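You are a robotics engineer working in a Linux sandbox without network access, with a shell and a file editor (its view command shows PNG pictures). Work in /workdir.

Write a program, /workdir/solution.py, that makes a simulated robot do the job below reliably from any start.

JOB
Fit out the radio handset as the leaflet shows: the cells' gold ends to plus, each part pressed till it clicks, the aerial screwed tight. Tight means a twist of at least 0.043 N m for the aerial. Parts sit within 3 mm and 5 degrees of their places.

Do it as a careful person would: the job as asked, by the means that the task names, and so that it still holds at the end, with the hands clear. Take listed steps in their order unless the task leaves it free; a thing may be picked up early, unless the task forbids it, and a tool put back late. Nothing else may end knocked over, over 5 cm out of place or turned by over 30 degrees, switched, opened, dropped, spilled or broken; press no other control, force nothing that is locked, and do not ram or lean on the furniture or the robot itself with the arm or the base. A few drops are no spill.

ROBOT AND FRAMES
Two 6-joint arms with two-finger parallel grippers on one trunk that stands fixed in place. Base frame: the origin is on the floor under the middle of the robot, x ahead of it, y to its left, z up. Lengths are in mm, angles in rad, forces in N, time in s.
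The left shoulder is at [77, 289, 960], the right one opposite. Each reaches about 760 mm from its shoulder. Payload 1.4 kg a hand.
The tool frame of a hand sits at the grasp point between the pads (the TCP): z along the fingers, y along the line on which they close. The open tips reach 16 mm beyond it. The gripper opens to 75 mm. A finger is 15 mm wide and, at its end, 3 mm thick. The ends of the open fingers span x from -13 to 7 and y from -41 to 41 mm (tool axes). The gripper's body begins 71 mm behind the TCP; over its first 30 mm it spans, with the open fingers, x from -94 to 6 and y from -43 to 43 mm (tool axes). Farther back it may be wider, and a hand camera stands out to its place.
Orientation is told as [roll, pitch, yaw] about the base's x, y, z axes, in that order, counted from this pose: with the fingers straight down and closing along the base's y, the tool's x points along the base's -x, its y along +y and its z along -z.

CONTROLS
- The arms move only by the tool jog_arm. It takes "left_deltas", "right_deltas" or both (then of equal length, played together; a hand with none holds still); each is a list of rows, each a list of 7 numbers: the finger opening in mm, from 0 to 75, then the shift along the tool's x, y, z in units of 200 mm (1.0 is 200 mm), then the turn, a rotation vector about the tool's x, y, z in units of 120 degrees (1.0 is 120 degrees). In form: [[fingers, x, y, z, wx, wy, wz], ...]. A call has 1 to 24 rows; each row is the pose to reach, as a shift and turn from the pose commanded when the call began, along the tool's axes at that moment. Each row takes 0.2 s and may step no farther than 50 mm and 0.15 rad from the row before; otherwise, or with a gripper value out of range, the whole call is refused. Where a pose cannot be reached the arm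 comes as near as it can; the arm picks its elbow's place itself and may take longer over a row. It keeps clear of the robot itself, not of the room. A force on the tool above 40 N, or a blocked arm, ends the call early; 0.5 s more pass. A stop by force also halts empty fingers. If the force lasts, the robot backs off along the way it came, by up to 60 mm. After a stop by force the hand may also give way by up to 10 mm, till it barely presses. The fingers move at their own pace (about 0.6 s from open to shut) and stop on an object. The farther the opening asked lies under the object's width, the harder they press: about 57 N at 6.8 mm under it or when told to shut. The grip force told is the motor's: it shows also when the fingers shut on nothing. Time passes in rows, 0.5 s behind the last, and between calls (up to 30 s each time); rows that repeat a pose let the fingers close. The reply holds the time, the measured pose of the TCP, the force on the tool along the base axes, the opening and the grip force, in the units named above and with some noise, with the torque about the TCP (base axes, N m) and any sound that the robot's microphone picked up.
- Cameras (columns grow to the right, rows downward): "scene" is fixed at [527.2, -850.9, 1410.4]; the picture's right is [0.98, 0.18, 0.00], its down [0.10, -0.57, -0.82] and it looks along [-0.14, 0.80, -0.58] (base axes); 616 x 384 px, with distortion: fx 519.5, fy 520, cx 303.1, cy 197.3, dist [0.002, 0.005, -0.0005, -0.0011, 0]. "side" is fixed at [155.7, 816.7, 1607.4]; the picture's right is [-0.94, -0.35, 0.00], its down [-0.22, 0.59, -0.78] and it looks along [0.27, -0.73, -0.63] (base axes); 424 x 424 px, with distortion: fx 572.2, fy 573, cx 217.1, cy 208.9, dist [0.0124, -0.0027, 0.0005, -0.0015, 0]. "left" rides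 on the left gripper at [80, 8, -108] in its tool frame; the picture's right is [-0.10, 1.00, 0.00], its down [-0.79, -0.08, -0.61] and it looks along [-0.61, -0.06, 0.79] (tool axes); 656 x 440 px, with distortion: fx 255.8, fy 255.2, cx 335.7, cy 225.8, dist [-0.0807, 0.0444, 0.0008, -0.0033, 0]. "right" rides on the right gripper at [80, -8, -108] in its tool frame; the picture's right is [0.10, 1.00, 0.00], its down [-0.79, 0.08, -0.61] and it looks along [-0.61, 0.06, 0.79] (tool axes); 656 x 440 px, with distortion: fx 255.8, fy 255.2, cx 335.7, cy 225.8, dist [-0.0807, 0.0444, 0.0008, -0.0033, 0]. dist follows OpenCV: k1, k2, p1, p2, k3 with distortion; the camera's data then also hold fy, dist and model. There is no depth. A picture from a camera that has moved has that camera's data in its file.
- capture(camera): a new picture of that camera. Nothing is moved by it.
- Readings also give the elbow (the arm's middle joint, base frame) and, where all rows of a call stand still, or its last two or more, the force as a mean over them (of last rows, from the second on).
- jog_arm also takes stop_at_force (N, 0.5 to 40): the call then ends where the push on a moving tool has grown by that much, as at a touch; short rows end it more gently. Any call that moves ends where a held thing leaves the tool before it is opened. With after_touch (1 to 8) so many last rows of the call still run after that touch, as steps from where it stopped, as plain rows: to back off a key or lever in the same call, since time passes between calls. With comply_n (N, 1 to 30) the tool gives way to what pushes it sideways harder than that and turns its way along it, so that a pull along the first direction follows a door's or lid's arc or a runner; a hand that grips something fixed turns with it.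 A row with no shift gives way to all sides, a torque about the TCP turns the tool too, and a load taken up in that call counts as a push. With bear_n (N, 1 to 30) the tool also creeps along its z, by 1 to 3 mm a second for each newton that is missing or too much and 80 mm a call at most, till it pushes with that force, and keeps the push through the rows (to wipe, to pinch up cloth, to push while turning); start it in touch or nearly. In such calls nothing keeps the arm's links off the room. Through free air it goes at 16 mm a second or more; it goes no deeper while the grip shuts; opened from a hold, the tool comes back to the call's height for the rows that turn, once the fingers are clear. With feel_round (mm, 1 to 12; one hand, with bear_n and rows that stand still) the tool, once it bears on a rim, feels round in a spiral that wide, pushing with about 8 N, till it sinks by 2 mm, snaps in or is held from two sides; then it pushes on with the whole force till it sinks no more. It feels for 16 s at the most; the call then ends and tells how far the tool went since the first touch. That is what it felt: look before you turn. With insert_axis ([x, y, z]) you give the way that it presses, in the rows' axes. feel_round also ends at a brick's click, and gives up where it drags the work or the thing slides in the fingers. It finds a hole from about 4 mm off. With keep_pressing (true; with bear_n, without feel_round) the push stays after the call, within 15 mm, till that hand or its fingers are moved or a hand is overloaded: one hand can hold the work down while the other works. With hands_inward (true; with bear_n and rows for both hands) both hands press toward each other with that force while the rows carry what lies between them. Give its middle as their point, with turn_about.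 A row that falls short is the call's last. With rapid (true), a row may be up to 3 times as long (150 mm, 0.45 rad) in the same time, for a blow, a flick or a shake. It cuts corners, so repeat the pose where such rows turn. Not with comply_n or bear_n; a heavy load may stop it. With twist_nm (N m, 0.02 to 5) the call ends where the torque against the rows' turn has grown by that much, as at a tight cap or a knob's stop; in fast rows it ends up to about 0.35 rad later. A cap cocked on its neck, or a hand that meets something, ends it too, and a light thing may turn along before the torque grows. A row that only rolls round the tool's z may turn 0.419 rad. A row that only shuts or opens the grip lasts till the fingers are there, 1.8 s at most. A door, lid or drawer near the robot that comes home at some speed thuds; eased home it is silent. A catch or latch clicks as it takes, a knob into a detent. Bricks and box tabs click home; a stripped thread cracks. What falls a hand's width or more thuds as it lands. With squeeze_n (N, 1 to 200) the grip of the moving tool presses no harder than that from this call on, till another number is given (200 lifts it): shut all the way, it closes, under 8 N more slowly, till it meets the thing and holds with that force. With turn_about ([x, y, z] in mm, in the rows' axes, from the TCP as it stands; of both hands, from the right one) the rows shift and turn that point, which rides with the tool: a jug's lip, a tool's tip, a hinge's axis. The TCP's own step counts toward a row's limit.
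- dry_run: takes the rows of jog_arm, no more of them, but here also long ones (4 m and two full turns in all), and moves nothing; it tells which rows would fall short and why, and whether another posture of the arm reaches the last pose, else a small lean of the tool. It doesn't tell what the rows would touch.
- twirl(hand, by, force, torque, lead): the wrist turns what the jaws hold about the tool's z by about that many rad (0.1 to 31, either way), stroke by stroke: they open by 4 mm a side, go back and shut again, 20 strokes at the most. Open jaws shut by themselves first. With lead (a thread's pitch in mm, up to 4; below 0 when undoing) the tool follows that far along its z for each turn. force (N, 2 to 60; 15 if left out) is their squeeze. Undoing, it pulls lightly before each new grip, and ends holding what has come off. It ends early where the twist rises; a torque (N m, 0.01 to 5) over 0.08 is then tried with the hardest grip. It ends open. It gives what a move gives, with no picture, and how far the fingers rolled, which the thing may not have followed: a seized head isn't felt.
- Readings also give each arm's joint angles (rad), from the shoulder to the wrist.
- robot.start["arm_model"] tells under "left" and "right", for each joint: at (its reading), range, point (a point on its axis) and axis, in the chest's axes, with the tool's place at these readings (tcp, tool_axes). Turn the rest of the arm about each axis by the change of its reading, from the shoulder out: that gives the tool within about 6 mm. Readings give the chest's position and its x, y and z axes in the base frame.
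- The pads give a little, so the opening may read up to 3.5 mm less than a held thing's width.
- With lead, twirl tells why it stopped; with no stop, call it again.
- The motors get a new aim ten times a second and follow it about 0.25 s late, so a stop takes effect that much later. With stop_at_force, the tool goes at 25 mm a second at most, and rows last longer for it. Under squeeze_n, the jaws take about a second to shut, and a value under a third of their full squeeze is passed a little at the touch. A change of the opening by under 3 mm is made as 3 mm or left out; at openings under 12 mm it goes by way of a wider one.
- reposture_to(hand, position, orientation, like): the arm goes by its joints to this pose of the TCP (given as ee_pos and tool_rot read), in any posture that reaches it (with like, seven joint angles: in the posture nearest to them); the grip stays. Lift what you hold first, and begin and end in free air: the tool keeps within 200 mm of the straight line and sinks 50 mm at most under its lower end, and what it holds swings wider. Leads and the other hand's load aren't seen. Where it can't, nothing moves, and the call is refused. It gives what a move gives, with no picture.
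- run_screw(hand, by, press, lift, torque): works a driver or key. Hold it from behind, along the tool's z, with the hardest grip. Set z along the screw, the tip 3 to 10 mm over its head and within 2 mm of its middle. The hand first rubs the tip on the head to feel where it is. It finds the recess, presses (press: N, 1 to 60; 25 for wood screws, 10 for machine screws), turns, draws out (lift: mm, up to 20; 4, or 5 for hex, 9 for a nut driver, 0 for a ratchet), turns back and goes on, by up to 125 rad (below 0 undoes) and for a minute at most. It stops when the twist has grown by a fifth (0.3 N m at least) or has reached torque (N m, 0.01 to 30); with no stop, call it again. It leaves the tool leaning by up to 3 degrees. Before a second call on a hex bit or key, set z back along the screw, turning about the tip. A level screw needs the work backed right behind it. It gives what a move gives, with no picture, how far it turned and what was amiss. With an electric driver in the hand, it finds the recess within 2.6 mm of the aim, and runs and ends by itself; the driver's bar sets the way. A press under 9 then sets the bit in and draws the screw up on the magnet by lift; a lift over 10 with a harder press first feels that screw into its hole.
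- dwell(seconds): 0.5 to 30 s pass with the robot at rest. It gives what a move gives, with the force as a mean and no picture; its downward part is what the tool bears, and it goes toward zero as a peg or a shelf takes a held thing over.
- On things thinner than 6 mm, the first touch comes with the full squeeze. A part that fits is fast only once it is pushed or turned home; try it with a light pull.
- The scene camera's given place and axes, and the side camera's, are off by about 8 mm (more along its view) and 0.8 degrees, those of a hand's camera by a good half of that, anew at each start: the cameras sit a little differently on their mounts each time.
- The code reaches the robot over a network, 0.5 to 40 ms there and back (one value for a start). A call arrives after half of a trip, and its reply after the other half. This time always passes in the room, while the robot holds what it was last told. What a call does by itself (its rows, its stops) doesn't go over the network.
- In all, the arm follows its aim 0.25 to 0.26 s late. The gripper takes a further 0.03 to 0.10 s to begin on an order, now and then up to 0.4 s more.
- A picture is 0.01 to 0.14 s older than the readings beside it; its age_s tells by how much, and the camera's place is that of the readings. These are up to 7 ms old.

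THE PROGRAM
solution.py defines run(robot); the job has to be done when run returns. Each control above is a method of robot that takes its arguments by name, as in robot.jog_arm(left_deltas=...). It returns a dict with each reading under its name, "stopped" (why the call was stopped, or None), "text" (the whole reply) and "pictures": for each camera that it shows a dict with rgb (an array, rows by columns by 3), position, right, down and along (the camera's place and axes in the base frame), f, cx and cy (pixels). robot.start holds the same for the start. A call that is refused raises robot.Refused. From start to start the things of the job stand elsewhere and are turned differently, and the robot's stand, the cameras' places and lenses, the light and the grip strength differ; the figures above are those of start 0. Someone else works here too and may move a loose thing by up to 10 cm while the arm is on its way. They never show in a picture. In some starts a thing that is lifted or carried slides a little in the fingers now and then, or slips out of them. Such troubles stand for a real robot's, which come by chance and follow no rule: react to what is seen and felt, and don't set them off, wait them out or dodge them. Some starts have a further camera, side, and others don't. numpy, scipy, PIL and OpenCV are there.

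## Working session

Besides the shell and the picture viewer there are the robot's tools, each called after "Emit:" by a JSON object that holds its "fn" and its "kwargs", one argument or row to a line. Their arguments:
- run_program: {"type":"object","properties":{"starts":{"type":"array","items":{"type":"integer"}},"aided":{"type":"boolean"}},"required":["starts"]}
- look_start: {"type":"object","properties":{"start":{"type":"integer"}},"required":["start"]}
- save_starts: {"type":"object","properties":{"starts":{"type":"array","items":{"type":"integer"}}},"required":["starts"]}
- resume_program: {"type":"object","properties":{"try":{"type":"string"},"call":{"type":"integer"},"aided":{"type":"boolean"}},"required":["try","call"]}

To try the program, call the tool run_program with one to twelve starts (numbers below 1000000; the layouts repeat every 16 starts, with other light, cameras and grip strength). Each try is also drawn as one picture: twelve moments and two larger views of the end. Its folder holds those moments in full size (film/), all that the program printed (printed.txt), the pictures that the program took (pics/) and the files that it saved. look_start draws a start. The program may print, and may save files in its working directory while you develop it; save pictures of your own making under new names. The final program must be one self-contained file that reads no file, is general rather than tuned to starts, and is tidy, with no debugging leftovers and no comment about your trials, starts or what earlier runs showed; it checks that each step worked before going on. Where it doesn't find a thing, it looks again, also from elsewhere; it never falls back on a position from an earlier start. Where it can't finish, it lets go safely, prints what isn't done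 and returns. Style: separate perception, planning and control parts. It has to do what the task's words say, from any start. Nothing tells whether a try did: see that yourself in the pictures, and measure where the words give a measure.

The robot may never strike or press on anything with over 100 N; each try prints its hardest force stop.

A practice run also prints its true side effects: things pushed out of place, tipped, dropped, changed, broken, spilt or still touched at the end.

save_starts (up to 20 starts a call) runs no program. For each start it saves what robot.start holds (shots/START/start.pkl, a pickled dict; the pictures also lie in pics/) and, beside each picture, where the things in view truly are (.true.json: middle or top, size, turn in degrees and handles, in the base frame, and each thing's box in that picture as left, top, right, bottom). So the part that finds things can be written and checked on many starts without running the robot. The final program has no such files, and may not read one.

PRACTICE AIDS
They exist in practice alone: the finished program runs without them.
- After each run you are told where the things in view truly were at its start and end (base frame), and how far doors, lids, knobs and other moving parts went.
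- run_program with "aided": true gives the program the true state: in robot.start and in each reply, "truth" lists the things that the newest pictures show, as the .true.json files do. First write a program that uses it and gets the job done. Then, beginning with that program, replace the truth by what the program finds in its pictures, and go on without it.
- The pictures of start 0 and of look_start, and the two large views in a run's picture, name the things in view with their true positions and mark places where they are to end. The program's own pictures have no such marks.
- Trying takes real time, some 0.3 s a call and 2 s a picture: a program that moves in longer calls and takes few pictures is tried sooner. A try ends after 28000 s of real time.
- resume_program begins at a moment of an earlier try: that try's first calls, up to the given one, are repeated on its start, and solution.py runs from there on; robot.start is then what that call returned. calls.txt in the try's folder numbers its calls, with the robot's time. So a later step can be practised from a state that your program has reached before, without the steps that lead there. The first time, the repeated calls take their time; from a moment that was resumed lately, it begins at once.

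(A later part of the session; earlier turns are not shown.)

```bash
cd /workdir && cat src/40_arm.py
```

```text
# ======================================================================================
# Control: one arm
# ======================================================================================

FRICTION = np.array([9.0, 28.0, 18.0, 16.0, 15.0, 13.0]) / 1000    # how far a moving joint trails its aim
STIFFNESS = np.array([80.0, 80.0, 80.0, 10.0, 10.0, 10.0]) * 1000  # N mm per rad
ELBOW_SAG = 0.009                                                  # how far the forearm's weight pulls it past its aim
RUN_UP = np.array([14.0, 25.0, 22.0, 25.0, 28.0, 25.0]) / 1000     # joint travel that makes a stroke repeatable


class Trouble(Exception):
    """A step did not go as it should."""


class Lost(Trouble):
    """A thing is not where it should be."""


# a fit to a poor picture may also fail in its arithmetic
SETBACKS = (Trouble, ValueError, IndexError, cv2.error)


class Arm:
    """An arm with its gripper and camera. It is aimed joint by joint, ahead of its friction."""

    def __init__(self, robot, side):
        self.robot, self.side, self.opening = robot, side, WIDE_OPEN
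        self.clicks, self.whites, self.stroke_bias = 0, [], np.zeros((2, 6))
        self._read(robot.start)
        self.aim, self.drive, self.aim_known = self.motors, np.zeros(6), False
        picture = robot.start["pictures"].get(side) or robot.capture(camera=side)["pictures"][side]
        self.model = ArmModel(side, inverse(forward(side, self.motors)) @ View(picture).pose)

    def _read(self, reply):
        side, self.reply = self.side, reply
        rotation = Rotation.from_euler("xyz", reply[side + "_tool_rot"]).as_matrix() @ FINGERS_DOWN
        self.motors = read_motors(side, pose(rotation, reply[side + "_ee_pos"]),
                                  np.delete(reply[side + "_joint angles"], 2))
        self.width = reply[side + "_width"]
        self.force = np.array(reply.get(side + "_mean force", reply[side + "_force"]), float)
        self.clicks += any(word in str(reply.get("heard", "")) for word in ("snap", "click"))

    @property
    def joints(self):
        return self.model.joints(self.motors, self.drive)

    @property
    def tool(self):
        return self.model.tool(self.joints)

    def reach(self, T):
        """Joint angles for a true tool pose."""
        q = self.model.solve(T)
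        if np.min(self.model.room(q)) < 0.01:
            raise Trouble("a pose is out of reach")
        return q

    def look(self):
        picture = self.robot.capture(camera=self.side)["pictures"][self.side]
        self.whites.append(white_of(picture))
        view = View(picture, np.median(self.whites, 0))
        view.pose, view.hidden = self.tool @ self.model.mount, hand_mask(view, self.model.mount, self.width)
        return view

    def regain_aim(self):
        """After a stop the robot's aim is no longer known: sets it anew where the tool is."""
        T = forward(self.side, self.motors)
        angles = Rotation.from_matrix(T[:3, :3] @ FINGERS_DOWN).as_euler("xyz")
        self.aim = self.motors
        try:
            self._read(self.robot.reposture_to(hand=self.side, position=T[:3, 3].tolist(), orientation=angles.tolist(),
                                               like=np.insert(self.motors, 2, 0.0).tolist()))
            self.aim_known = True
        except self.robot.Refused:
            self.aim_known = False

    def check_aim(self):
        """In free air the joints come close to their aims; if they do not, the robot is aiming elsewhere."""
        #D log("      path lag", np.round((self.aim - self.motors) * 1000).astype(int), "%.2f" % (np.abs(self.aim - self.motors) / (2 * FRICTION + 0.012)).max())
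        self.aim_known = self.aim_known and bool((np.abs(self.aim - self.motors) < 2 * FRICTION + 0.012).all())

    def play(self, aims, opening=None, watch=None, **options):
        """Sends motor aims as rows, with further rows between those that lie far apart. With a watch it goes in
        short bits, and calls that after each."""
        self.opening = self.opening if opening is None else float(np.clip(opening, 0, WIDE_OPEN))
        way = [self.aim]
        for aim in aims:
            step = jacobian(self.side, (aim + way[-1]) / 2) @ (aim - way[-1])
            count = int(max(np.linalg.norm(step[:3]) / 38, np.linalg.norm(step[3:]) / 0.12)) + 1
            way += list(np.linspace(way[-1], aim, count + 1)[1:])
        bit = 2 if watch else 24
        for first in range(1, len(way), bit):
            part, before = np.array(way[first:first + bit]), self.motors
            deltas = untwist(inverse(forward(self.side, self.aim)) @ forward(self.side, part))
            rows = np.insert(deltas / np.repeat([200, np.radians(120)], 3), 0, self.opening, axis=1)
            try:
                self._read(self.robot.jog_arm(**{self.side + "_deltas": rows.tolist()}, **options))
            except self.robot.Refused as refusal:
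                raise Trouble("the %s arm refused a move: %s" % (self.side, refusal))
            self.aim = part[-1]
            moved = np.abs(self.motors - before) > 0.004
            self.drive = np.where(moved | (len(part) > 5), np.tanh((self.aim - self.motors) / 0.003), self.drive)
            short = "".join(str(value).split("(")[0] for key, value in self.reply.items() if "out of reach" in key)
            #D if short or self.reply["stopped"]: log("   STOP", np.round(part * 1000).astype(int).tolist(), self.motors * 1000, {k: v for k, v in self.reply.items() if "reach" in k})
            self.aim_known = self.aim_known and not short
            if self.reply["stopped"] or str(len(rows)) in short.replace(",", " ").split():
                self.aim, self.aim_known = self.motors, False
                raise Trouble("the %s arm stopped: %s" % (self.side, self.reply["stopped"] or "out of reach"))
            if watch:
                watch()

    def follow(self, path, opening=None, step=45.0, watch=None):
        """Moves through joint angles, at most step mm a row and slower toward the end."""
        if not self.aim_known:
            self.regain_aim()
        path = np.vstack([self.joints, path])
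        run = np.append(0, np.cumsum(np.linalg.norm(np.diff(path, axis=0) * LEVERS, axis=1) + 1e-6))
        share = np.linspace(0, 1, int(1.4 * run[-1] / step) + 4)
        at = run[-1] * (1 - (1 - share) ** 1.4)
        way = np.stack([np.interp(at, run, column) for column in path.T], -1)
        drive = np.tanh(np.diff(way, axis=0) / np.diff(at)[:, None] * run[-1] / 0.004)
        aims = self.model.motors(way[1:], drive) + 0.85 * FRICTION * drive
        self.play([*aims, aims[-1]], opening, watch)

    def glide(self, T, opening=None, step=15.0):
        """Moves the tool along a straight line."""
        self.follow(self.reach(blend(self.tool, T, np.linspace(0, 1, 9)[1:])), opening, step)

    def grip(self, opening, **options):
        self.play([self.aim] * 3, opening, **options)

    def slopes(self, q, point):
        """Shift of a point of the tool, and the tool's turn, for each joint."""
        slopes = jacobian(self.side, q)
        slopes[:3] += np.cross(slopes[3:].T, forward(self.side, q)[:3, :3] @ point).T
        return np.vstack([self.model.base[:3, :3] @ slopes[:3], self.model.base[:3, :3] @ slopes[3:]])

    def rest(self):
        """Aims that leave every joint where it is, held by its friction."""
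        return self.motors + np.where(np.arange(6) == 2, -ELBOW_SAG, 0.3 * FRICTION * self.drive)

    def stroke(self, q, run):
        """Backs the joints off by their runs and brings them to q; those without a run rest."""
        signs, drive = np.sign(run), self.drive
        target, slot = self.model.motors(q, signs), (np.int32(signs < 0), np.arange(6))
        back, start, end = (np.where(signs, aim, self.rest()) for aim in (
            target - run + FRICTION * np.tanh((target - run - self.motors) / 0.01),
            target - run + 0.3 * signs * FRICTION,
            target + 0.8 * signs * FRICTION - self.stroke_bias[slot]))
        self.play([(self.aim + back) / 2, back, back, *np.linspace(start, end, 5), end, end])
        self.drive = np.where(signs, signs, drive)
        self.stroke_bias[slot] += 0.2 * np.abs(signs) * np.clip(self.motors - target, -0.01, 0.01)

    def run_from_above(self, q, point, height=16.0):
        """Runs for all joints that together bring a point of the tool straight down."""
        slopes, options = self.slopes(q, point)[:3], []
        for signs in block(*[(-1, 1)] * 6):
            steps = slopes * signs * RUN_UP
            wanted = np.append(-height * Z - steps.sum(1), np.zeros(6))
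            more, lack = optimize.nnls(np.vstack([steps, np.eye(6)]), wanted)
            options.append((lack + 0.3 * np.maximum(steps[2] * (1 + more), 0).sum(), signs * RUN_UP * (1 + more)))
        return min(options, key=lambda option: option[0])[1]

    def settle(self, T, point, tolerance, tries=4):
        """Brings a point of the tool down to where it lies at pose T, with all joints; returns the miss."""
        if not self.aim_known:
            self.regain_aim()
        q = self.reach(T)
        for attempt in range(tries):
            self.stroke(q, self.run_from_above(q, point))
            miss = np.linalg.norm(apply(self.tool, point) - apply(T, point))
            if miss < tolerance * (1 + 0.2 * attempt):
                break
        return miss

    def landing(self, point, level):
        """Where a point of the tool meets a level if the shoulder alone lowers it."""
        place, way = apply(self.tool, point), self.slopes(self.joints, point)[:3, 1]
        return place + way * (level - place[2]) / way[2]

    def trim(self, point, goal, tolerance, tries=12):
        """Swings the wrist, or the elbow if the wrist would only do what the shoulder does, till the shoulder
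        alone would lower a point of the tool onto the goal."""
        slopes = self.slopes(self.joints, point)[:3]
        effects = slopes[:2] - np.outer(slopes[:2, 1] / slopes[2, 1], slopes[2])
        used = [3 if np.linalg.norm(effects[:, 3]) > 0.9 * abs(slopes[2, 3]) else 2, 4]
        self.play([self.rest()] * 2)
        for attempt in range(tries):
            error = (goal - self.landing(point, goal[2]))[:2]
            #D log("        trim", error, "%.1f" % (apply(self.tool, point)[2] - goal[2]), used)
            if np.linalg.norm(error) < tolerance * (1 + 0.1 * attempt):
                break
            q, run, steps = self.joints, np.zeros(6), np.linalg.solve(effects[:, used], error)
            needed = np.abs(steps) * np.linalg.norm(effects[:, used], axis=0) > 0.6 * tolerance
            q[used] += steps
            run[used] = needed * RUN_UP[used] * np.where(slopes[2, used] > 0, -1, 1)
            self.stroke(q, run)

    def lower(self, point, depth):
        """Lowers a point of the tool by the shoulder alone."""
        slope, drive, start = -self.slopes(self.joints, point)[2, 1], self.drive, self.rest()
        start[1] = self.motors[1] + 0.6 * FRICTION[1]
        goal, end = self.motors[1] + depth / slope, start + np.eye(6)[1] * (depth / slope + 0.2 * FRICTION[1])
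        self.play([*np.linspace(start, end, 4), end])
        for _ in range(2):
            if (goal - self.motors[1]) * slope > 0.8:
                self.play([self.aim + np.eye(6)[1] * (goal - self.motors[1])] * 2)
        self.drive = np.where(np.arange(6) == 1, 1.0, drive)

    def push(self, point, force, ahead=0.0):
        """Bears down on a point of the tool, which may give way by so many mm before the force fades."""
        slopes = self.slopes(self.joints, point)
        way = np.linalg.lstsq(slopes, np.append(-ahead * Z, np.zeros(3)), rcond=None)[0]
        aim = self.motors + way - force * slopes[2] / STIFFNESS
        drive = self.drive
        self.play([*np.linspace(self.aim, aim, 4)[1:], aim])
        self.drive = drive

    def relax(self):
        self.push(TIP_MIDDLE, 0.0)

    def wind(self, point, angle, press=0.0):
        """Turns the tool about the upright through one of its points while it bears down with a force.
        Returns the torque against the turn at its end."""
        angles = np.linspace(0, angle, int(abs(angle) / 0.08) + 3)
        q = self.reach(about(apply(self.tool, point), angles) @ self.tool)
        drive = np.tanh(np.diff(q, axis=0) / 0.001)
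        load = press * np.array([self.slopes(joints, point)[2] for joints in q[1:]]) / STIFFNESS
        aims = self.model.motors(q[1:], drive) + 0.85 * FRICTION * drive - load
        self.play([*aims, aims[-1]])
        return -np.sign(angle) * self.reply[self.side + "_wrist_torque"][2]
```

```bash
cd /workdir && cat src/45_bench.py src/50_job.py
```

```text
# ======================================================================================
# Control: getting about, and keeping track of the table
# ======================================================================================

Shot = collections.namedtuple("Shot", "side motors drive view")


class Load:
    """A part between the fingers; held is its pose in the tool's frame."""

    def __init__(self, part, hold, held, width, trusted):
        self.part, self.hold, self.held, self.width, self.trusted = part, hold, held, width, trusted
        self.anchor, self.downs = held, []

    @property
    def present_hold(self):
        return self.hold._replace(tool=inverse(self.held))


class Bench:
    """The two arms at the table, and what they know about it."""

    def __init__(self, robot):
        self.arms = {side: Arm(robot, side) for side in SIDES}
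        self.arm, self.load, self.world, self.rng = self.arms["right"], None, None, np.random.default_rng(0)
        self.parked = set()

    @property
    def models(self):
        return {side: arm.model for side, arm in self.arms.items()}

    @property
    def clicks(self):
        return sum(arm.clicks for arm in self.arms.values())

    def use(self, side):
        """Makes an arm the working one, with the other out of its way."""
        if self.arm.side != side:
            self.park()
        self.arm = self.arms[side]
        self.parked.discard(side)
        return self.arm

    def park(self):
        if self.arm.side not in self.parked:
            self.travel(park_pose(self.arm.side))
            self.parked.add(self.arm.side)

    def travel(self, T, opening=None):
        """Moves the working hand, with its load, round the things on the table to pose T."""
        arm, load, path = self.arm, self.load, [self.arm.reach(T)]
        if self.world:
            balls = hand_balls(max(arm.width, opening or 0.0))
            if load:
                balls = np.vstack([balls, part_balls(load.part.kind, load.held)])
            path = free_path(arm.model, arm.joints, path[0], balls, self.world, self.world.boxes(load and load.part))
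        if path is None:
            raise Trouble("there is no free way for the %s hand" % arm.side)
        #D if self.world: log("      path", path_report(self, path, balls))
        # should the aerial slip, the fingers may catch its rod and trail it, which stops no move
        care = dict(step=25.0, watch=self.feel_load) if load and load.part.kind is AERIAL else {}
        arm.follow(path, opening, **care)
        arm.check_aim()

    def rise(self, height, opening=None):
        self.arm.glide(raised(self.arm.model, self.arm.tool, height), opening)

    def tool_for(self, place):
        """The tool's pose that brings the load to a place given in the handset's frame."""
        return self.world.handset @ place @ inverse(self.load.held)

    def past_load(self, view):
        """The view without the load."""
        load = self.load
        return view.hide([apply(self.arm.tool @ load.held, solid) for solid in load.part.kind.solids]) if load else view

    def past_parts(self, view):
        """The view without any of the parts."""
        others = self.world.others(self.load and self.load.part)
        return self.past_load(view).hide([apply(T, solid) for kind, T in others for solid in kind.solids])

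    def tour(self, side, postures):
        """Shots from these high postures of an arm."""
        arm, gate, shots = self.use(side), survey_poses(side)[1], []
        self.travel(gate, None if self.load else WIDE_OPEN)
        for q in postures:
            arm.follow([q])
            view = self.past_load(arm.look())
            shots.append(Shot(side, arm.motors, arm.drive, view))
        arm.follow([arm.reach(gate)])
        return shots

    def survey(self, stray=0.0):
        """Shots of the whole table, from poses that stray by so many mm from the usual ones."""
        shots = []
        for side in [self.arm.side] + [side for side in SIDES if side != self.arm.side and not self.load]:
            shots += self.tour(side, survey_postures(self.models[side], stray, self.rng))
        return shots

    def close_survey(self, handset):
        """Shots of the handset from all sides."""
        return [shot for side in sorted(SIDES, key=lambda side: side != self.arm.side)
                for shot in self.tour(side, calibration_postures(self.models[side], handset, 8, self.rng))]

    def get_ready(self):
        """Learns where the hands truly are, and where the things lie."""
        for arm in self.arms.values():
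            arm.follow([arm.reach(park_pose(arm.side))])
        for attempt in range(4):
            shots = self.survey(40.0 * attempt)
            if not (sightings := sight_handset(shots)):
                continue
            near = self.close_survey(calibrate(self.models, sightings, {})[1])
            shots, sightings = shots + near, sightings + sight_handset(near)
            fingers = {side: measure_mount([shot.view for shot in shots if shot.side == side], model.told_mount,
                                           WIDE_OPEN) for side, model in self.models.items()}
            models, handset, misfit = calibrate(self.models, sightings, fingers)
            #D print("calibrated", len(sightings), "misfit %.2f" % misfit, handset[:3, 3], np.degrees(heading_of(handset)), [bool(f) for f in fingers.values()])
            if misfit < 2.2 + attempt:
                break
        else:
            raise Trouble("the handset was not found")
        for side, arm in self.arms.items():
            arm.model = models[side]
        for side, motors, drive, view in shots:
            view.pose = models[side].camera(motors, drive)
            view.hidden = hand_mask(view, models[side].mount, WIDE_OPEN)
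        self.world = World(handset)
        self.world.take_stock([shot.view for shot in shots], self.rng)

    def look_round(self, attempt):
        """Finds the handset and the loose parts anew."""
        shots = self.survey(25.0 * min(attempt, 3))
        if attempt and not self.load:
            shots += self.close_survey(self.world.handset)
        sightings = sight_handset(shots)
        if sightings:
            self.world.handset = mean_handset(self.models, sightings, self.world.table)
        if not self.load:
            self.world.take_stock([shot.view for shot in shots], self.rng, 0.07 * min(attempt, 3))

    def see_handset(self, view, doubt):
        """Updates the handset's pose from a near view. Returns how far it had moved, None if it does not show."""
        world, view = self.world, self.past_parts(view)
        camera = inverse(world.handset) @ view.pose
        found = track_handset(view, camera, max(doubt, 3.0))
        if found is None:
            found, doubt = track_handset(view, camera, 14.0, 18) or find_handset(view), 100.0
        #D if found is None: print("    handset not seen"); snap("nohandset", view)
        if found is None:
            return None
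        before, world.handset = world.handset, place_handset(view, *found, world.handset, world.table, doubt)
        #D log("    handset moved", deg(inverse(before) @ world.handset))
        return np.linalg.norm(apply(world.handset, RING_PLACES) - apply(before, RING_PLACES), axis=1).max()

    def see_part(self, part, doubt, higher_view=None):
        """Updates a loose part's pose from a new view. Returns that view, None if the part does not show."""
        view = self.world.isolate(self.arm.look(), part, part.pose)
        found = spot_part(view, part.kind, part.pose, doubt, higher_view)
        #D snap("part", view, [(part.pose if found is None else found, part.kind.pieces)]); log("    part", None if found is None else deg(shift(*-part.pose[:3, 3]) @ found @ inverse(pose(part.pose[:3, :3]))))
        if found is None:
            return None
        part.pose = found
        return view

    def see_load(self, view):
        """Updates how the load sits between the fingers; returns how far it had slid."""
        arm, load = self.arm, self.load
        self.feel_load()
        view = self.world.isolate(view, load.part, arm.tool @ load.held)
        before, load.downs = load.held, load.downs[-1:] + [-arm.tool[2, :3]]
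        if found := spot_held_part(view, arm.model.mount, load.part.kind, load.anchor, load.downs):
            load.held, load.anchor = found[0], found[0] if found[1] else load.anchor
        #D snap("held", view, [(arm.tool @ load.held, load.part.kind.pieces)]); log("    held", found and found[1], (load.held - before)[:3, 3], np.degrees(untwist(load.held @ inverse(before))[3:]), "w %.1f" % arm.width)
        return np.linalg.norm((load.held - before)[:3, 3])

    def feel_load(self):
        """Checks by the fingers' opening that the load is still where it was gripped."""
        arm, load = self.arm, self.load
        if not load or arm.width > load.width - 3.0:
            return
        if arm.width < 2.0:
            self.load, load.part.pose = None, None
            raise Lost("the %s slipped out of the fingers" % load.part.name)
        load.width = arm.width
        self.rise(30)
        view = self.world.isolate(arm.look(), load.part, arm.tool @ load.held)
        found = find_held_part(view, arm.model.mount, load.part.kind, load.held, -arm.tool[2, :3])
        #D snap("slid", view, [(arm.tool @ (load.held if found is None else found), load.part.kind.pieces)])
        if found is None:
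            load.trusted, found = False, pose(position=-1.3 * load.part.kind.half.max() * arm.tool[2, :3]) @ load.held
        load.held = load.anchor = found
        load.hold = load.hold._replace(width=arm.width + 1)
        raise Trouble("the %s has slid through the fingers" % load.part.name)


# ======================================================================================
# Control: the steps of the job
# ======================================================================================

FULL_SQUEEZE = 200
SEAT_TRIES, HOME_ATTEMPTS, MOST_SEARCHES, MOST_STEPS = 14, 4, 7, 40
PRESSES, POKES = (10, 16, 22, 28), (8, 14, 20, 25, 30, 35)
# the aerial counts as tight once it has taken well over the 0.043 N m that are asked for
TIGHT_TWIST, SCREW_PRESS, DRY_STROKES, LEAST_TURNS, MOST_TURNS = 0.06, 4.0, 2, 3.4, 6.0


def headroom(part):
    """How far the open fingers have to rise from a grip to be clear of the part."""
    return 90.0 if part.kind is AERIAL else 40.0


def foot_of(kind, T, held):
    """The point under the middle of a held part that has pose T, in the tool's frame."""
    return apply(held @ inverse(T), np.append(T[:2, 3], kind.foot(T)))


def hover(arm, T, point, height):
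    """Brings the tool so far over pose T that the shoulder alone would lower a point of it into place."""
    way = arm.slopes(arm.reach(T), point)[:3, 1]
    return arm.settle(pose(position=height * way / way[2]) @ T, point, 1.5)


def grips_squarely(arm, hold):
    return -5.0 < arm.width - hold.width < 2.0


def let_go(bench, part, opening):
    bench.load = None
    bench.arm.grip(opening)
    bench.rise(headroom(part))


def see_from_about(bench, part, over):
    """Measures a loose part from the pose over it, or from beside that; returns the view that showed it, if any."""
    if view := bench.see_part(part, 5.0):
        return view
    arm, asides = bench.arm, shift(z=10) @ over @ shift(y=np.array([35.0, -35.0]))
    for aside in asides[pose_costs(arm.model, asides, arm.width, bench.world, bench.world.boxes()) < HOPELESS]:
        if not view:
            bench.travel(aside)
            view = bench.see_part(part, 5.0)
    bench.travel(over)
    return view


def lifts_handset(bench):
    """Tries by a light pull whether the handset comes along with the load, and if so sets it down again."""
    arm, start = bench.arm, bench.arm.tool
    before = inverse(bench.world.handset) @ start @ arm.model.mount
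    bench.rise(24)
    found, tips = track_handset(bench.past_parts(arm.look()), before, 6.0), apply(inverse(arm.model.mount), TIP_MIDDLE)
    #D log("    pull", found and apply(found[0], tips) - apply(before, tips), (arm.tool - start)[:3, 3], arm.force)
    if lifted := found is not None and (apply(found[0], tips) - apply(before, tips))[2] < 6.0:
        arm.glide(bench.world.handset @ found[0] @ inverse(arm.model.mount), step=5.0)
        bench.see_handset(arm.look(), 12.0)
    return lifted


def take(bench, part):
    """Grips a loose part and lifts it."""
    world = bench.world
    grip = Route(bench.models, world, part).grip()
    if grip is None:
        if (other := hindrance(bench.models, world, part)) is None:
            part.in_way_of = None
            raise Lost("the %s cannot be gripped where it lies" % part.name)
        other.in_way_of = part.pose[:3, 3]
        #D print("  TROUBLE:", other.name, "is in the way")
        return
    arm, planned, height = bench.use(grip.side), inverse(part.pose) @ grip.tool, part.pose[2, 3]
    opening = widest_opening(arm.model, grip, world, world.boxes(part))
    #D print("  take", part.name, grip.side, "cost %.1f lean %.0f skew %.1f opening %.0f" % (grip.cost, lean(grip.tool), grip.skew, opening), part.pose[:3, 3])
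    over, on_handset = raised(arm.model, grip.tool, headroom(part)), world.on_handset(part.pose)
    bench.travel(over, opening)
    if not (view := see_from_about(bench, part, over)) and not on_handset:
        raise Lost("the %s is not where it was" % part.name)
    arm.glide(shift(z=14) @ part.pose @ planned)
    for _ in range(3):
        arm.settle(part.pose @ planned, TIP_MIDDLE, 1.5)
        bench.see_part(part, 1.5, view)
        if np.linalg.norm(apply(arm.tool, TIP_MIDDLE) - apply(part.pose @ planned, TIP_MIDDLE)) < 2.5:
            break
    arm.grip(0)
    #D log("    width %.1f of %.1f" % (arm.width, grip.hold.width), deg(inverse(part.pose @ planned) @ arm.tool))
    held = squared(inverse(arm.tool) @ part.pose, inverse(planned))
    part.pose = shift(z=height - part.pose[2, 3]) @ part.pose
    if not grips_squarely(arm, grip.hold):
        let_go(bench, part, opening)
        part.pose = None if on_handset else part.pose
        raise Trouble("the fingers did not close squarely on the %s" % part.name)
    if grip.skew:
        part.pose = about(apply(arm.tool, TIP_MIDDLE), grip.skew) @ part.pose
        return let_go(bench, part, opening)
    bench.load = Load(part, grip.hold, held, arm.width, trusted=bool(view))
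    if on_handset and lifts_handset(bench):
        part.set_in()
        part.fitted = np.linalg.norm((part.pose - world.place_of(part))[:2, 3]) < 3
        return let_go(bench, part, opening)
    bench.rise(35)
    bench.see_load(arm.look())


def deliver(bench, part):
    """Brings the load to its seat, or to a place from which it can be gripped better."""
    arm, load = bench.arm, bench.load
    goal = Route(bench.models, bench.world, part).destination(arm.side, load.present_hold, load.trusted)
    if goal is None:
        raise Trouble("there is no way to set the %s down" % part.name)
    #D print("  deliver", part.name, "seat" if goal.rest is None else "relay", "lean %.0f" % lean(goal.tool), goal.tool[:3, 3], "cost %.0f" % goal.cost)
    if goal.rest is not None:
        put_down(bench, part, goal.tool, goal.rest)
    else:
        (lay_in if part.kind is CELL else insert)(bench, part, goal.tool)


def put_down(bench, part, tool, rest):
    arm, load = bench.arm, bench.load
    place = tool @ load.held
    bench.travel(raised(arm.model, tool, 25))
    bench.see_load(arm.look())
    foot = foot_of(part.kind, place, load.held)
    hover(arm, place @ inverse(load.held), foot, 2.0)
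    arm.lower(foot, 4.0)
    part.pose = pose(rest[:3, :3], np.append((arm.tool @ load.held)[:2, 3], rest[2, 3]))
    part.in_way_of = None
    let_go(bench, part, load.hold.width + 8)


def see_seat(bench, T):
    """Looks at the handset from over pose T, or else from farther back; returns how far the handset had moved."""
    for lookout in lookouts(bench.arm.model, bench.world, T, bench.arm.width):
        bench.travel(lookout)
        view = bench.arm.look()
        if bench.load:
            bench.see_load(view)
        if (moved := bench.see_handset(view, 6.0)) is not None:
            return moved
    raise Lost("the handset is not where it was")


def line_up(bench, place):
    """Brings the load close over a place, given in the handset's frame, and looks at both from there.
    Returns the point under the load's middle."""
    arm, load = bench.arm, bench.load
    for _ in range(2):
        hover(arm, bench.tool_for(place), foot_of(load.part.kind, place, load.held), 6.0)
        view = arm.look()
        if bench.see_load(view) + (bench.see_handset(view, 1.5) or 0.0) < 2.0:
            break
    return foot_of(load.part.kind, place, load.held)


def lay_in(bench, part, tool):
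    """Lays a cell in aslant and slides its low end against the bay's wall, so that the other end drops in."""
    arm, load = bench.arm, bench.load
    stop = inverse(bench.world.handset) @ tool @ load.held
    low_end = -np.sign(stop[2, 0])
    if see_seat(bench, shift(z=8) @ tool) > 12:
        return
    arm.glide(bench.tool_for(shift(-3.5 * low_end, 0, 26) @ stop))
    foot = line_up(bench, shift(-3.5 * low_end, 0, 11) @ stop)
    arm.settle(bench.tool_for(shift(-3.5 * low_end, 0, 5) @ stop), foot, 1.5)
    #D show = lambda tag: log("   ", tag, deg(shift(*-stop[:3, 3]) @ inverse(bench.world.handset) @ arm.tool @ load.held @ inverse(pose(stop[:3, :3]))), arm.force, "w %.1f" % arm.width, arm.reply.get("heard", "")); show("in %d" % low_end)
    for height in (3.5, -2.0):
        arm.glide(bench.tool_for(shift(4.5 * low_end, 0, height) @ stop), step=3.0)
        #D show(height)
    bench.feel_load()
    part.set_in()
    let_go(bench, part, load.hold.width + 6)


def insert(bench, part, tool):
    """Sets the load into its seat and presses or turns it on as far as the hold allows."""
    arm, load, world, first_turn = bench.arm, bench.load, bench.world, 0.0
    if part.kind is AERIAL:
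        tool, first_turn, _ = best_stroke(arm.model, world, part, tool)
    seat = pose((inverse(world.handset) @ tool @ load.held)[:3, :3], part.seat[:3, 3])
    if see_seat(bench, shift(z=part.travel) @ tool) > 12:
        return

    def offset():
        foot = foot_of(part.kind, seat, load.held)
        return apply(inverse(world.handset) @ arm.tool, foot) - apply(seat @ inverse(load.held), foot)

    def press(force):
        if arm.clicks == clicks:
            arm.push(foot_of(part.kind, seat, load.held), force, np.clip(offset()[2], 0, 5))
            #D show(force)

    clicks, misses = arm.clicks, []
    sight = (seat - inverse(world.handset) @ tool @ arm.model.mount)[:3, 3]
    for _ in range(SEAT_TRIES):
        aim = next_aim(sight, misses)
        mouth = shift(*aim, part.travel) @ seat
        arm.glide(bench.tool_for(shift(z=17) @ mouth))
        foot = line_up(bench, mouth)
        goal = apply(bench.tool_for(mouth), foot)
        arm.trim(foot, goal, 0.3)
        #D show = lambda tag: log("   ", tag, offset(), deg(inverse(world.handset) @ arm.tool @ load.held @ inverse(pose(seat[:3, :3])))[3:], arm.force, "w %.1f" % arm.width, arm.reply.get("heard", "")); show("trimmed")
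        arm.lower(foot, apply(arm.tool, foot)[2] - goal[2] + 2.5)
        landing = offset()[:2]
        #D show("lowered")
        arm.glide(shift(z=-2 - offset()[2]) @ arm.tool, step=4.0)
        #D show("sunk"); print("    try", aim, "sight", unit(sight[:2]), "height %.1f" % offset()[2])
        bench.feel_load()
        misses.append((aim, landing, part.rim - offset()[2]))
        entered = offset()[2] < part.entered and np.linalg.norm(offset()[:2]) < 5.5
        if entered and part.kind is not AERIAL:
            press(PRESSES[0])
            entered = offset()[2] < part.entered - 2
        if entered or arm.clicks > clicks or lifts_handset(bench):
            break
    else:
        load.trusted = False
        raise Trouble("the %s does not enter its seat" % part.name)
    bench.load = None
    part.set_in()
    if part.kind is AERIAL:
        arm.wind(foot, -first_turn, SCREW_PRESS)
    else:
        for force in PRESSES[1:]:
            press(force)
        part.fitted = arm.clicks > clicks
    arm.relax()
    let_go(bench, part, load.hold.width + 6)


def poke(bench, part):
    """Presses a seated part home with the fingertips: in its middle, and a long one then near each end."""
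    world, opening = bench.world, 6.0 * (part.kind is CELL)
    along = (0.0, 17.0, -17.0)[(part.attempts - 1) % 3] * (part.kind.half[0] > 20)
    plan = plan_poke(bench.models, world, part, apply(part.seat, (along, 0, part.kind.half[2])), opening)
    if plan is None:
        raise Trouble("there is no way to press on the %s" % part.name)
    side, tool, point = plan
    arm = bench.use(side)
    #D print("  poke", part.name, side, along, "lean %.0f" % lean(tool))
    bench.travel(raised(arm.model, world.handset @ tool, 35), opening)
    if see_seat(bench, world.handset @ tool) > 12:
        return
    top, clicks = apply(world.handset @ tool, point), arm.clicks
    arm.glide(shift(z=part.entered + 14) @ world.handset @ tool)
    hover(arm, world.handset @ tool, point, part.entered + 5)
    arm.trim(point, top, 0.5)
    arm.lower(point, apply(arm.tool, point)[2] - top[2])
    for force in POKES:
        if arm.clicks > clicks or apply(arm.tool, point)[2] < top[2] - 6:
            break
        arm.push(point, force, 2.0)
        #D log("   ", force, apply(inverse(world.handset) @ arm.tool, point) - apply(tool, point), arm.force, arm.reply.get("heard", ""))
    part.fitted = arm.clicks > clicks
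    arm.relax()
    bench.rise(35)


def screw(bench, part):
    """Turns the seated aerial on, stroke by stroke, till the pads keep slipping on it. The first strokes are made
    with open fingers, to tell the joints' friction from the twist on the aerial."""
    world = bench.world
    plan = plan_stroke(bench.models, world, part)
    if plan is None:
        raise Trouble("there is no room to turn the aerial")
    side, tool, angle = plan
    # with about this squeeze the pads slip at 0.1 N m, which spares the thread
    arm, squeeze, torques, turns = bench.use(side), 25.0 + 3 * part.attempts, [], 0.0
    #D print("  screw", side, "angle %.0f lean %.0f" % (np.degrees(angle), lean(tool)))
    bench.travel(raised(arm.model, world.handset @ tool, headroom(part)), SCREW_OPENING)
    if (bench.see_handset(arm.look(), 6.0) or 0.0) > 12:
        return
    arm.glide(shift(z=12) @ world.handset @ tool)
    while not part.fitted and turns < MOST_TURNS:
        bench.see_handset(arm.look(), 2.0)
        #D tell("aerial", "handset")
        axis, gripping = apply(world.handset @ part.seat, AERIAL_GRIP), len(torques) >= DRY_STROKES
        arm.settle(world.handset @ tool, TIP_MIDDLE, 1.5)
        if gripping:
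            arm.grip(0, squeeze_n=squeeze)
            if not grips_squarely(arm, SCREW_HOLDS[0]):
                part.seated, part.pose = part.attempts < 2, None
                raise Lost("the aerial is not on its stud")
        #D start = arm.tool
        torques.append(arm.wind(apply(inverse(arm.tool), axis) * (1, 0, 1), -angle, SCREW_PRESS * gripping))
        #D log("    stroke", len(torques), "w %.1f" % arm.width, "turned %.1f" % np.degrees(untwist(arm.tool @ inverse(start))[5]), np.array(arm.reply[side + "_wrist_torque"]) * 1000, arm.force, "q", np.degrees(arm.motors[2:4]), "lag", np.round((arm.aim - arm.motors) * 1000).astype(int), "off", apply(inverse(arm.tool), axis), arm.reply.get("heard", ""))
        arm.relax()
        arm.grip(SCREW_OPENING)
        turned, lifts = untwist(arm.tool @ inverse(world.handset @ tool))[5], np.linspace(0, 12, 9)
        arm.follow(arm.reach(about(axis, np.linspace(turned, 0, 9)) @ shift(z=lifts) @ world.handset @ tool))
        turns -= gripping * turned / (2 * np.pi)
        part.fitted = turns > LEAST_TURNS and min(torques[-3:]) - np.mean(torques[:DRY_STROKES]) > TIGHT_TWIST
    #D print("  torques", np.round(np.array(torques) * 1000).astype(int))
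    arm.grip(SCREW_OPENING, squeeze_n=FULL_SQUEEZE)
    bench.rise(headroom(part))


def recover(bench, height=40.0):
    """Gets the working hand clear after a step that went wrong."""
    arm = bench.arm
    with contextlib.suppress(*SETBACKS):
        bench.feel_load()
    for _ in range(3):
        with contextlib.suppress(*SETBACKS):
            if not bench.load:
                arm.grip(arm.width + 8)
                arm.grip(arm.opening, squeeze_n=FULL_SQUEEZE)
            if bench.world and arm.tool[2, 3] < bench.world.table + 110:
                bench.rise(height)
            return


def advance(bench, part):
    """Takes the next step with a part whose place is known."""
    if bench.load:
        deliver(bench, part)
    elif not part.seated:
        take(bench, part)
    elif part.attempts < HOME_ATTEMPTS:
        part.attempts += 1
        (screw if part.kind is AERIAL else poke)(bench, part)
    else:
        part.seated, part.pose = False, shift(z=part.entered) @ bench.world.place_of(part)
        #D print("  TROUBLE: takes it out again")


def fit(bench, part):
    """Works on a part, and on those in its way, till it is fitted; raises Trouble if that does not succeed."""
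    lost, searches, clicks = False, 0, bench.clicks
    last = Trouble("the %s did not go home" % part.name)
    for _ in range(MOST_STEPS):
        if part.fitted:
            #D print("FITTED", part.name, "clock", bench.arm.reply["clock"])
            return
        if searches > MOST_SEARCHES or (part.kind is AERIAL and part.seated and part.attempts >= HOME_ATTEMPTS):
            break
        #D save_state(bench)
        subject = bench.load.part if bench.load else bench.world.first_to_move(part)
        try:
            if lost or not (bench.load or subject.seated or subject.pose is not None):
                #D print("  look round", searches)
                bench.look_round(searches)
                lost, searches = False, searches + 1
            else:
                advance(bench, subject)
        except SETBACKS as trouble:
            #D print("  TROUBLE", trouble if isinstance(trouble, Trouble) else __import__("traceback").format_exc(), "clock", bench.arm.reply["clock"])
            last, lost = trouble, isinstance(trouble, Lost)
            bench.world.mishaps[bench.arm.side].append(bench.arm.tool)
            if bench.clicks > clicks and subject is part and part.kind is not AERIAL:
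                bench.load, part.seated, part.fitted = None, True, True
            recover(bench, headroom(subject))
    raise last


def withdraw(bench):
    """Sets down what is still held and takes the working hand away."""
    for _ in range(3):
        try:
            if load := bench.load:
                if goal := Route(bench.models, bench.world, load.part).relay(bench.arm.side, load.present_hold):
                    put_down(bench, load.part, goal.tool, goal.rest)
            return bench.park()
        except SETBACKS:
            recover(bench)


def run(robot):
    bench = Bench(robot)
    try:
        bench.get_ready()
        for part in bench.world.parts:
            fit(bench, part)
    except SETBACKS as trouble:
        print("Stopped:", trouble)
    withdraw(bench)
    undone = [part.name for part in (bench.world.parts if bench.world else job_parts()) if not part.fitted]
    print("Not fitted: " + ", ".join(undone) if undone else "The handset is fitted out.")
```

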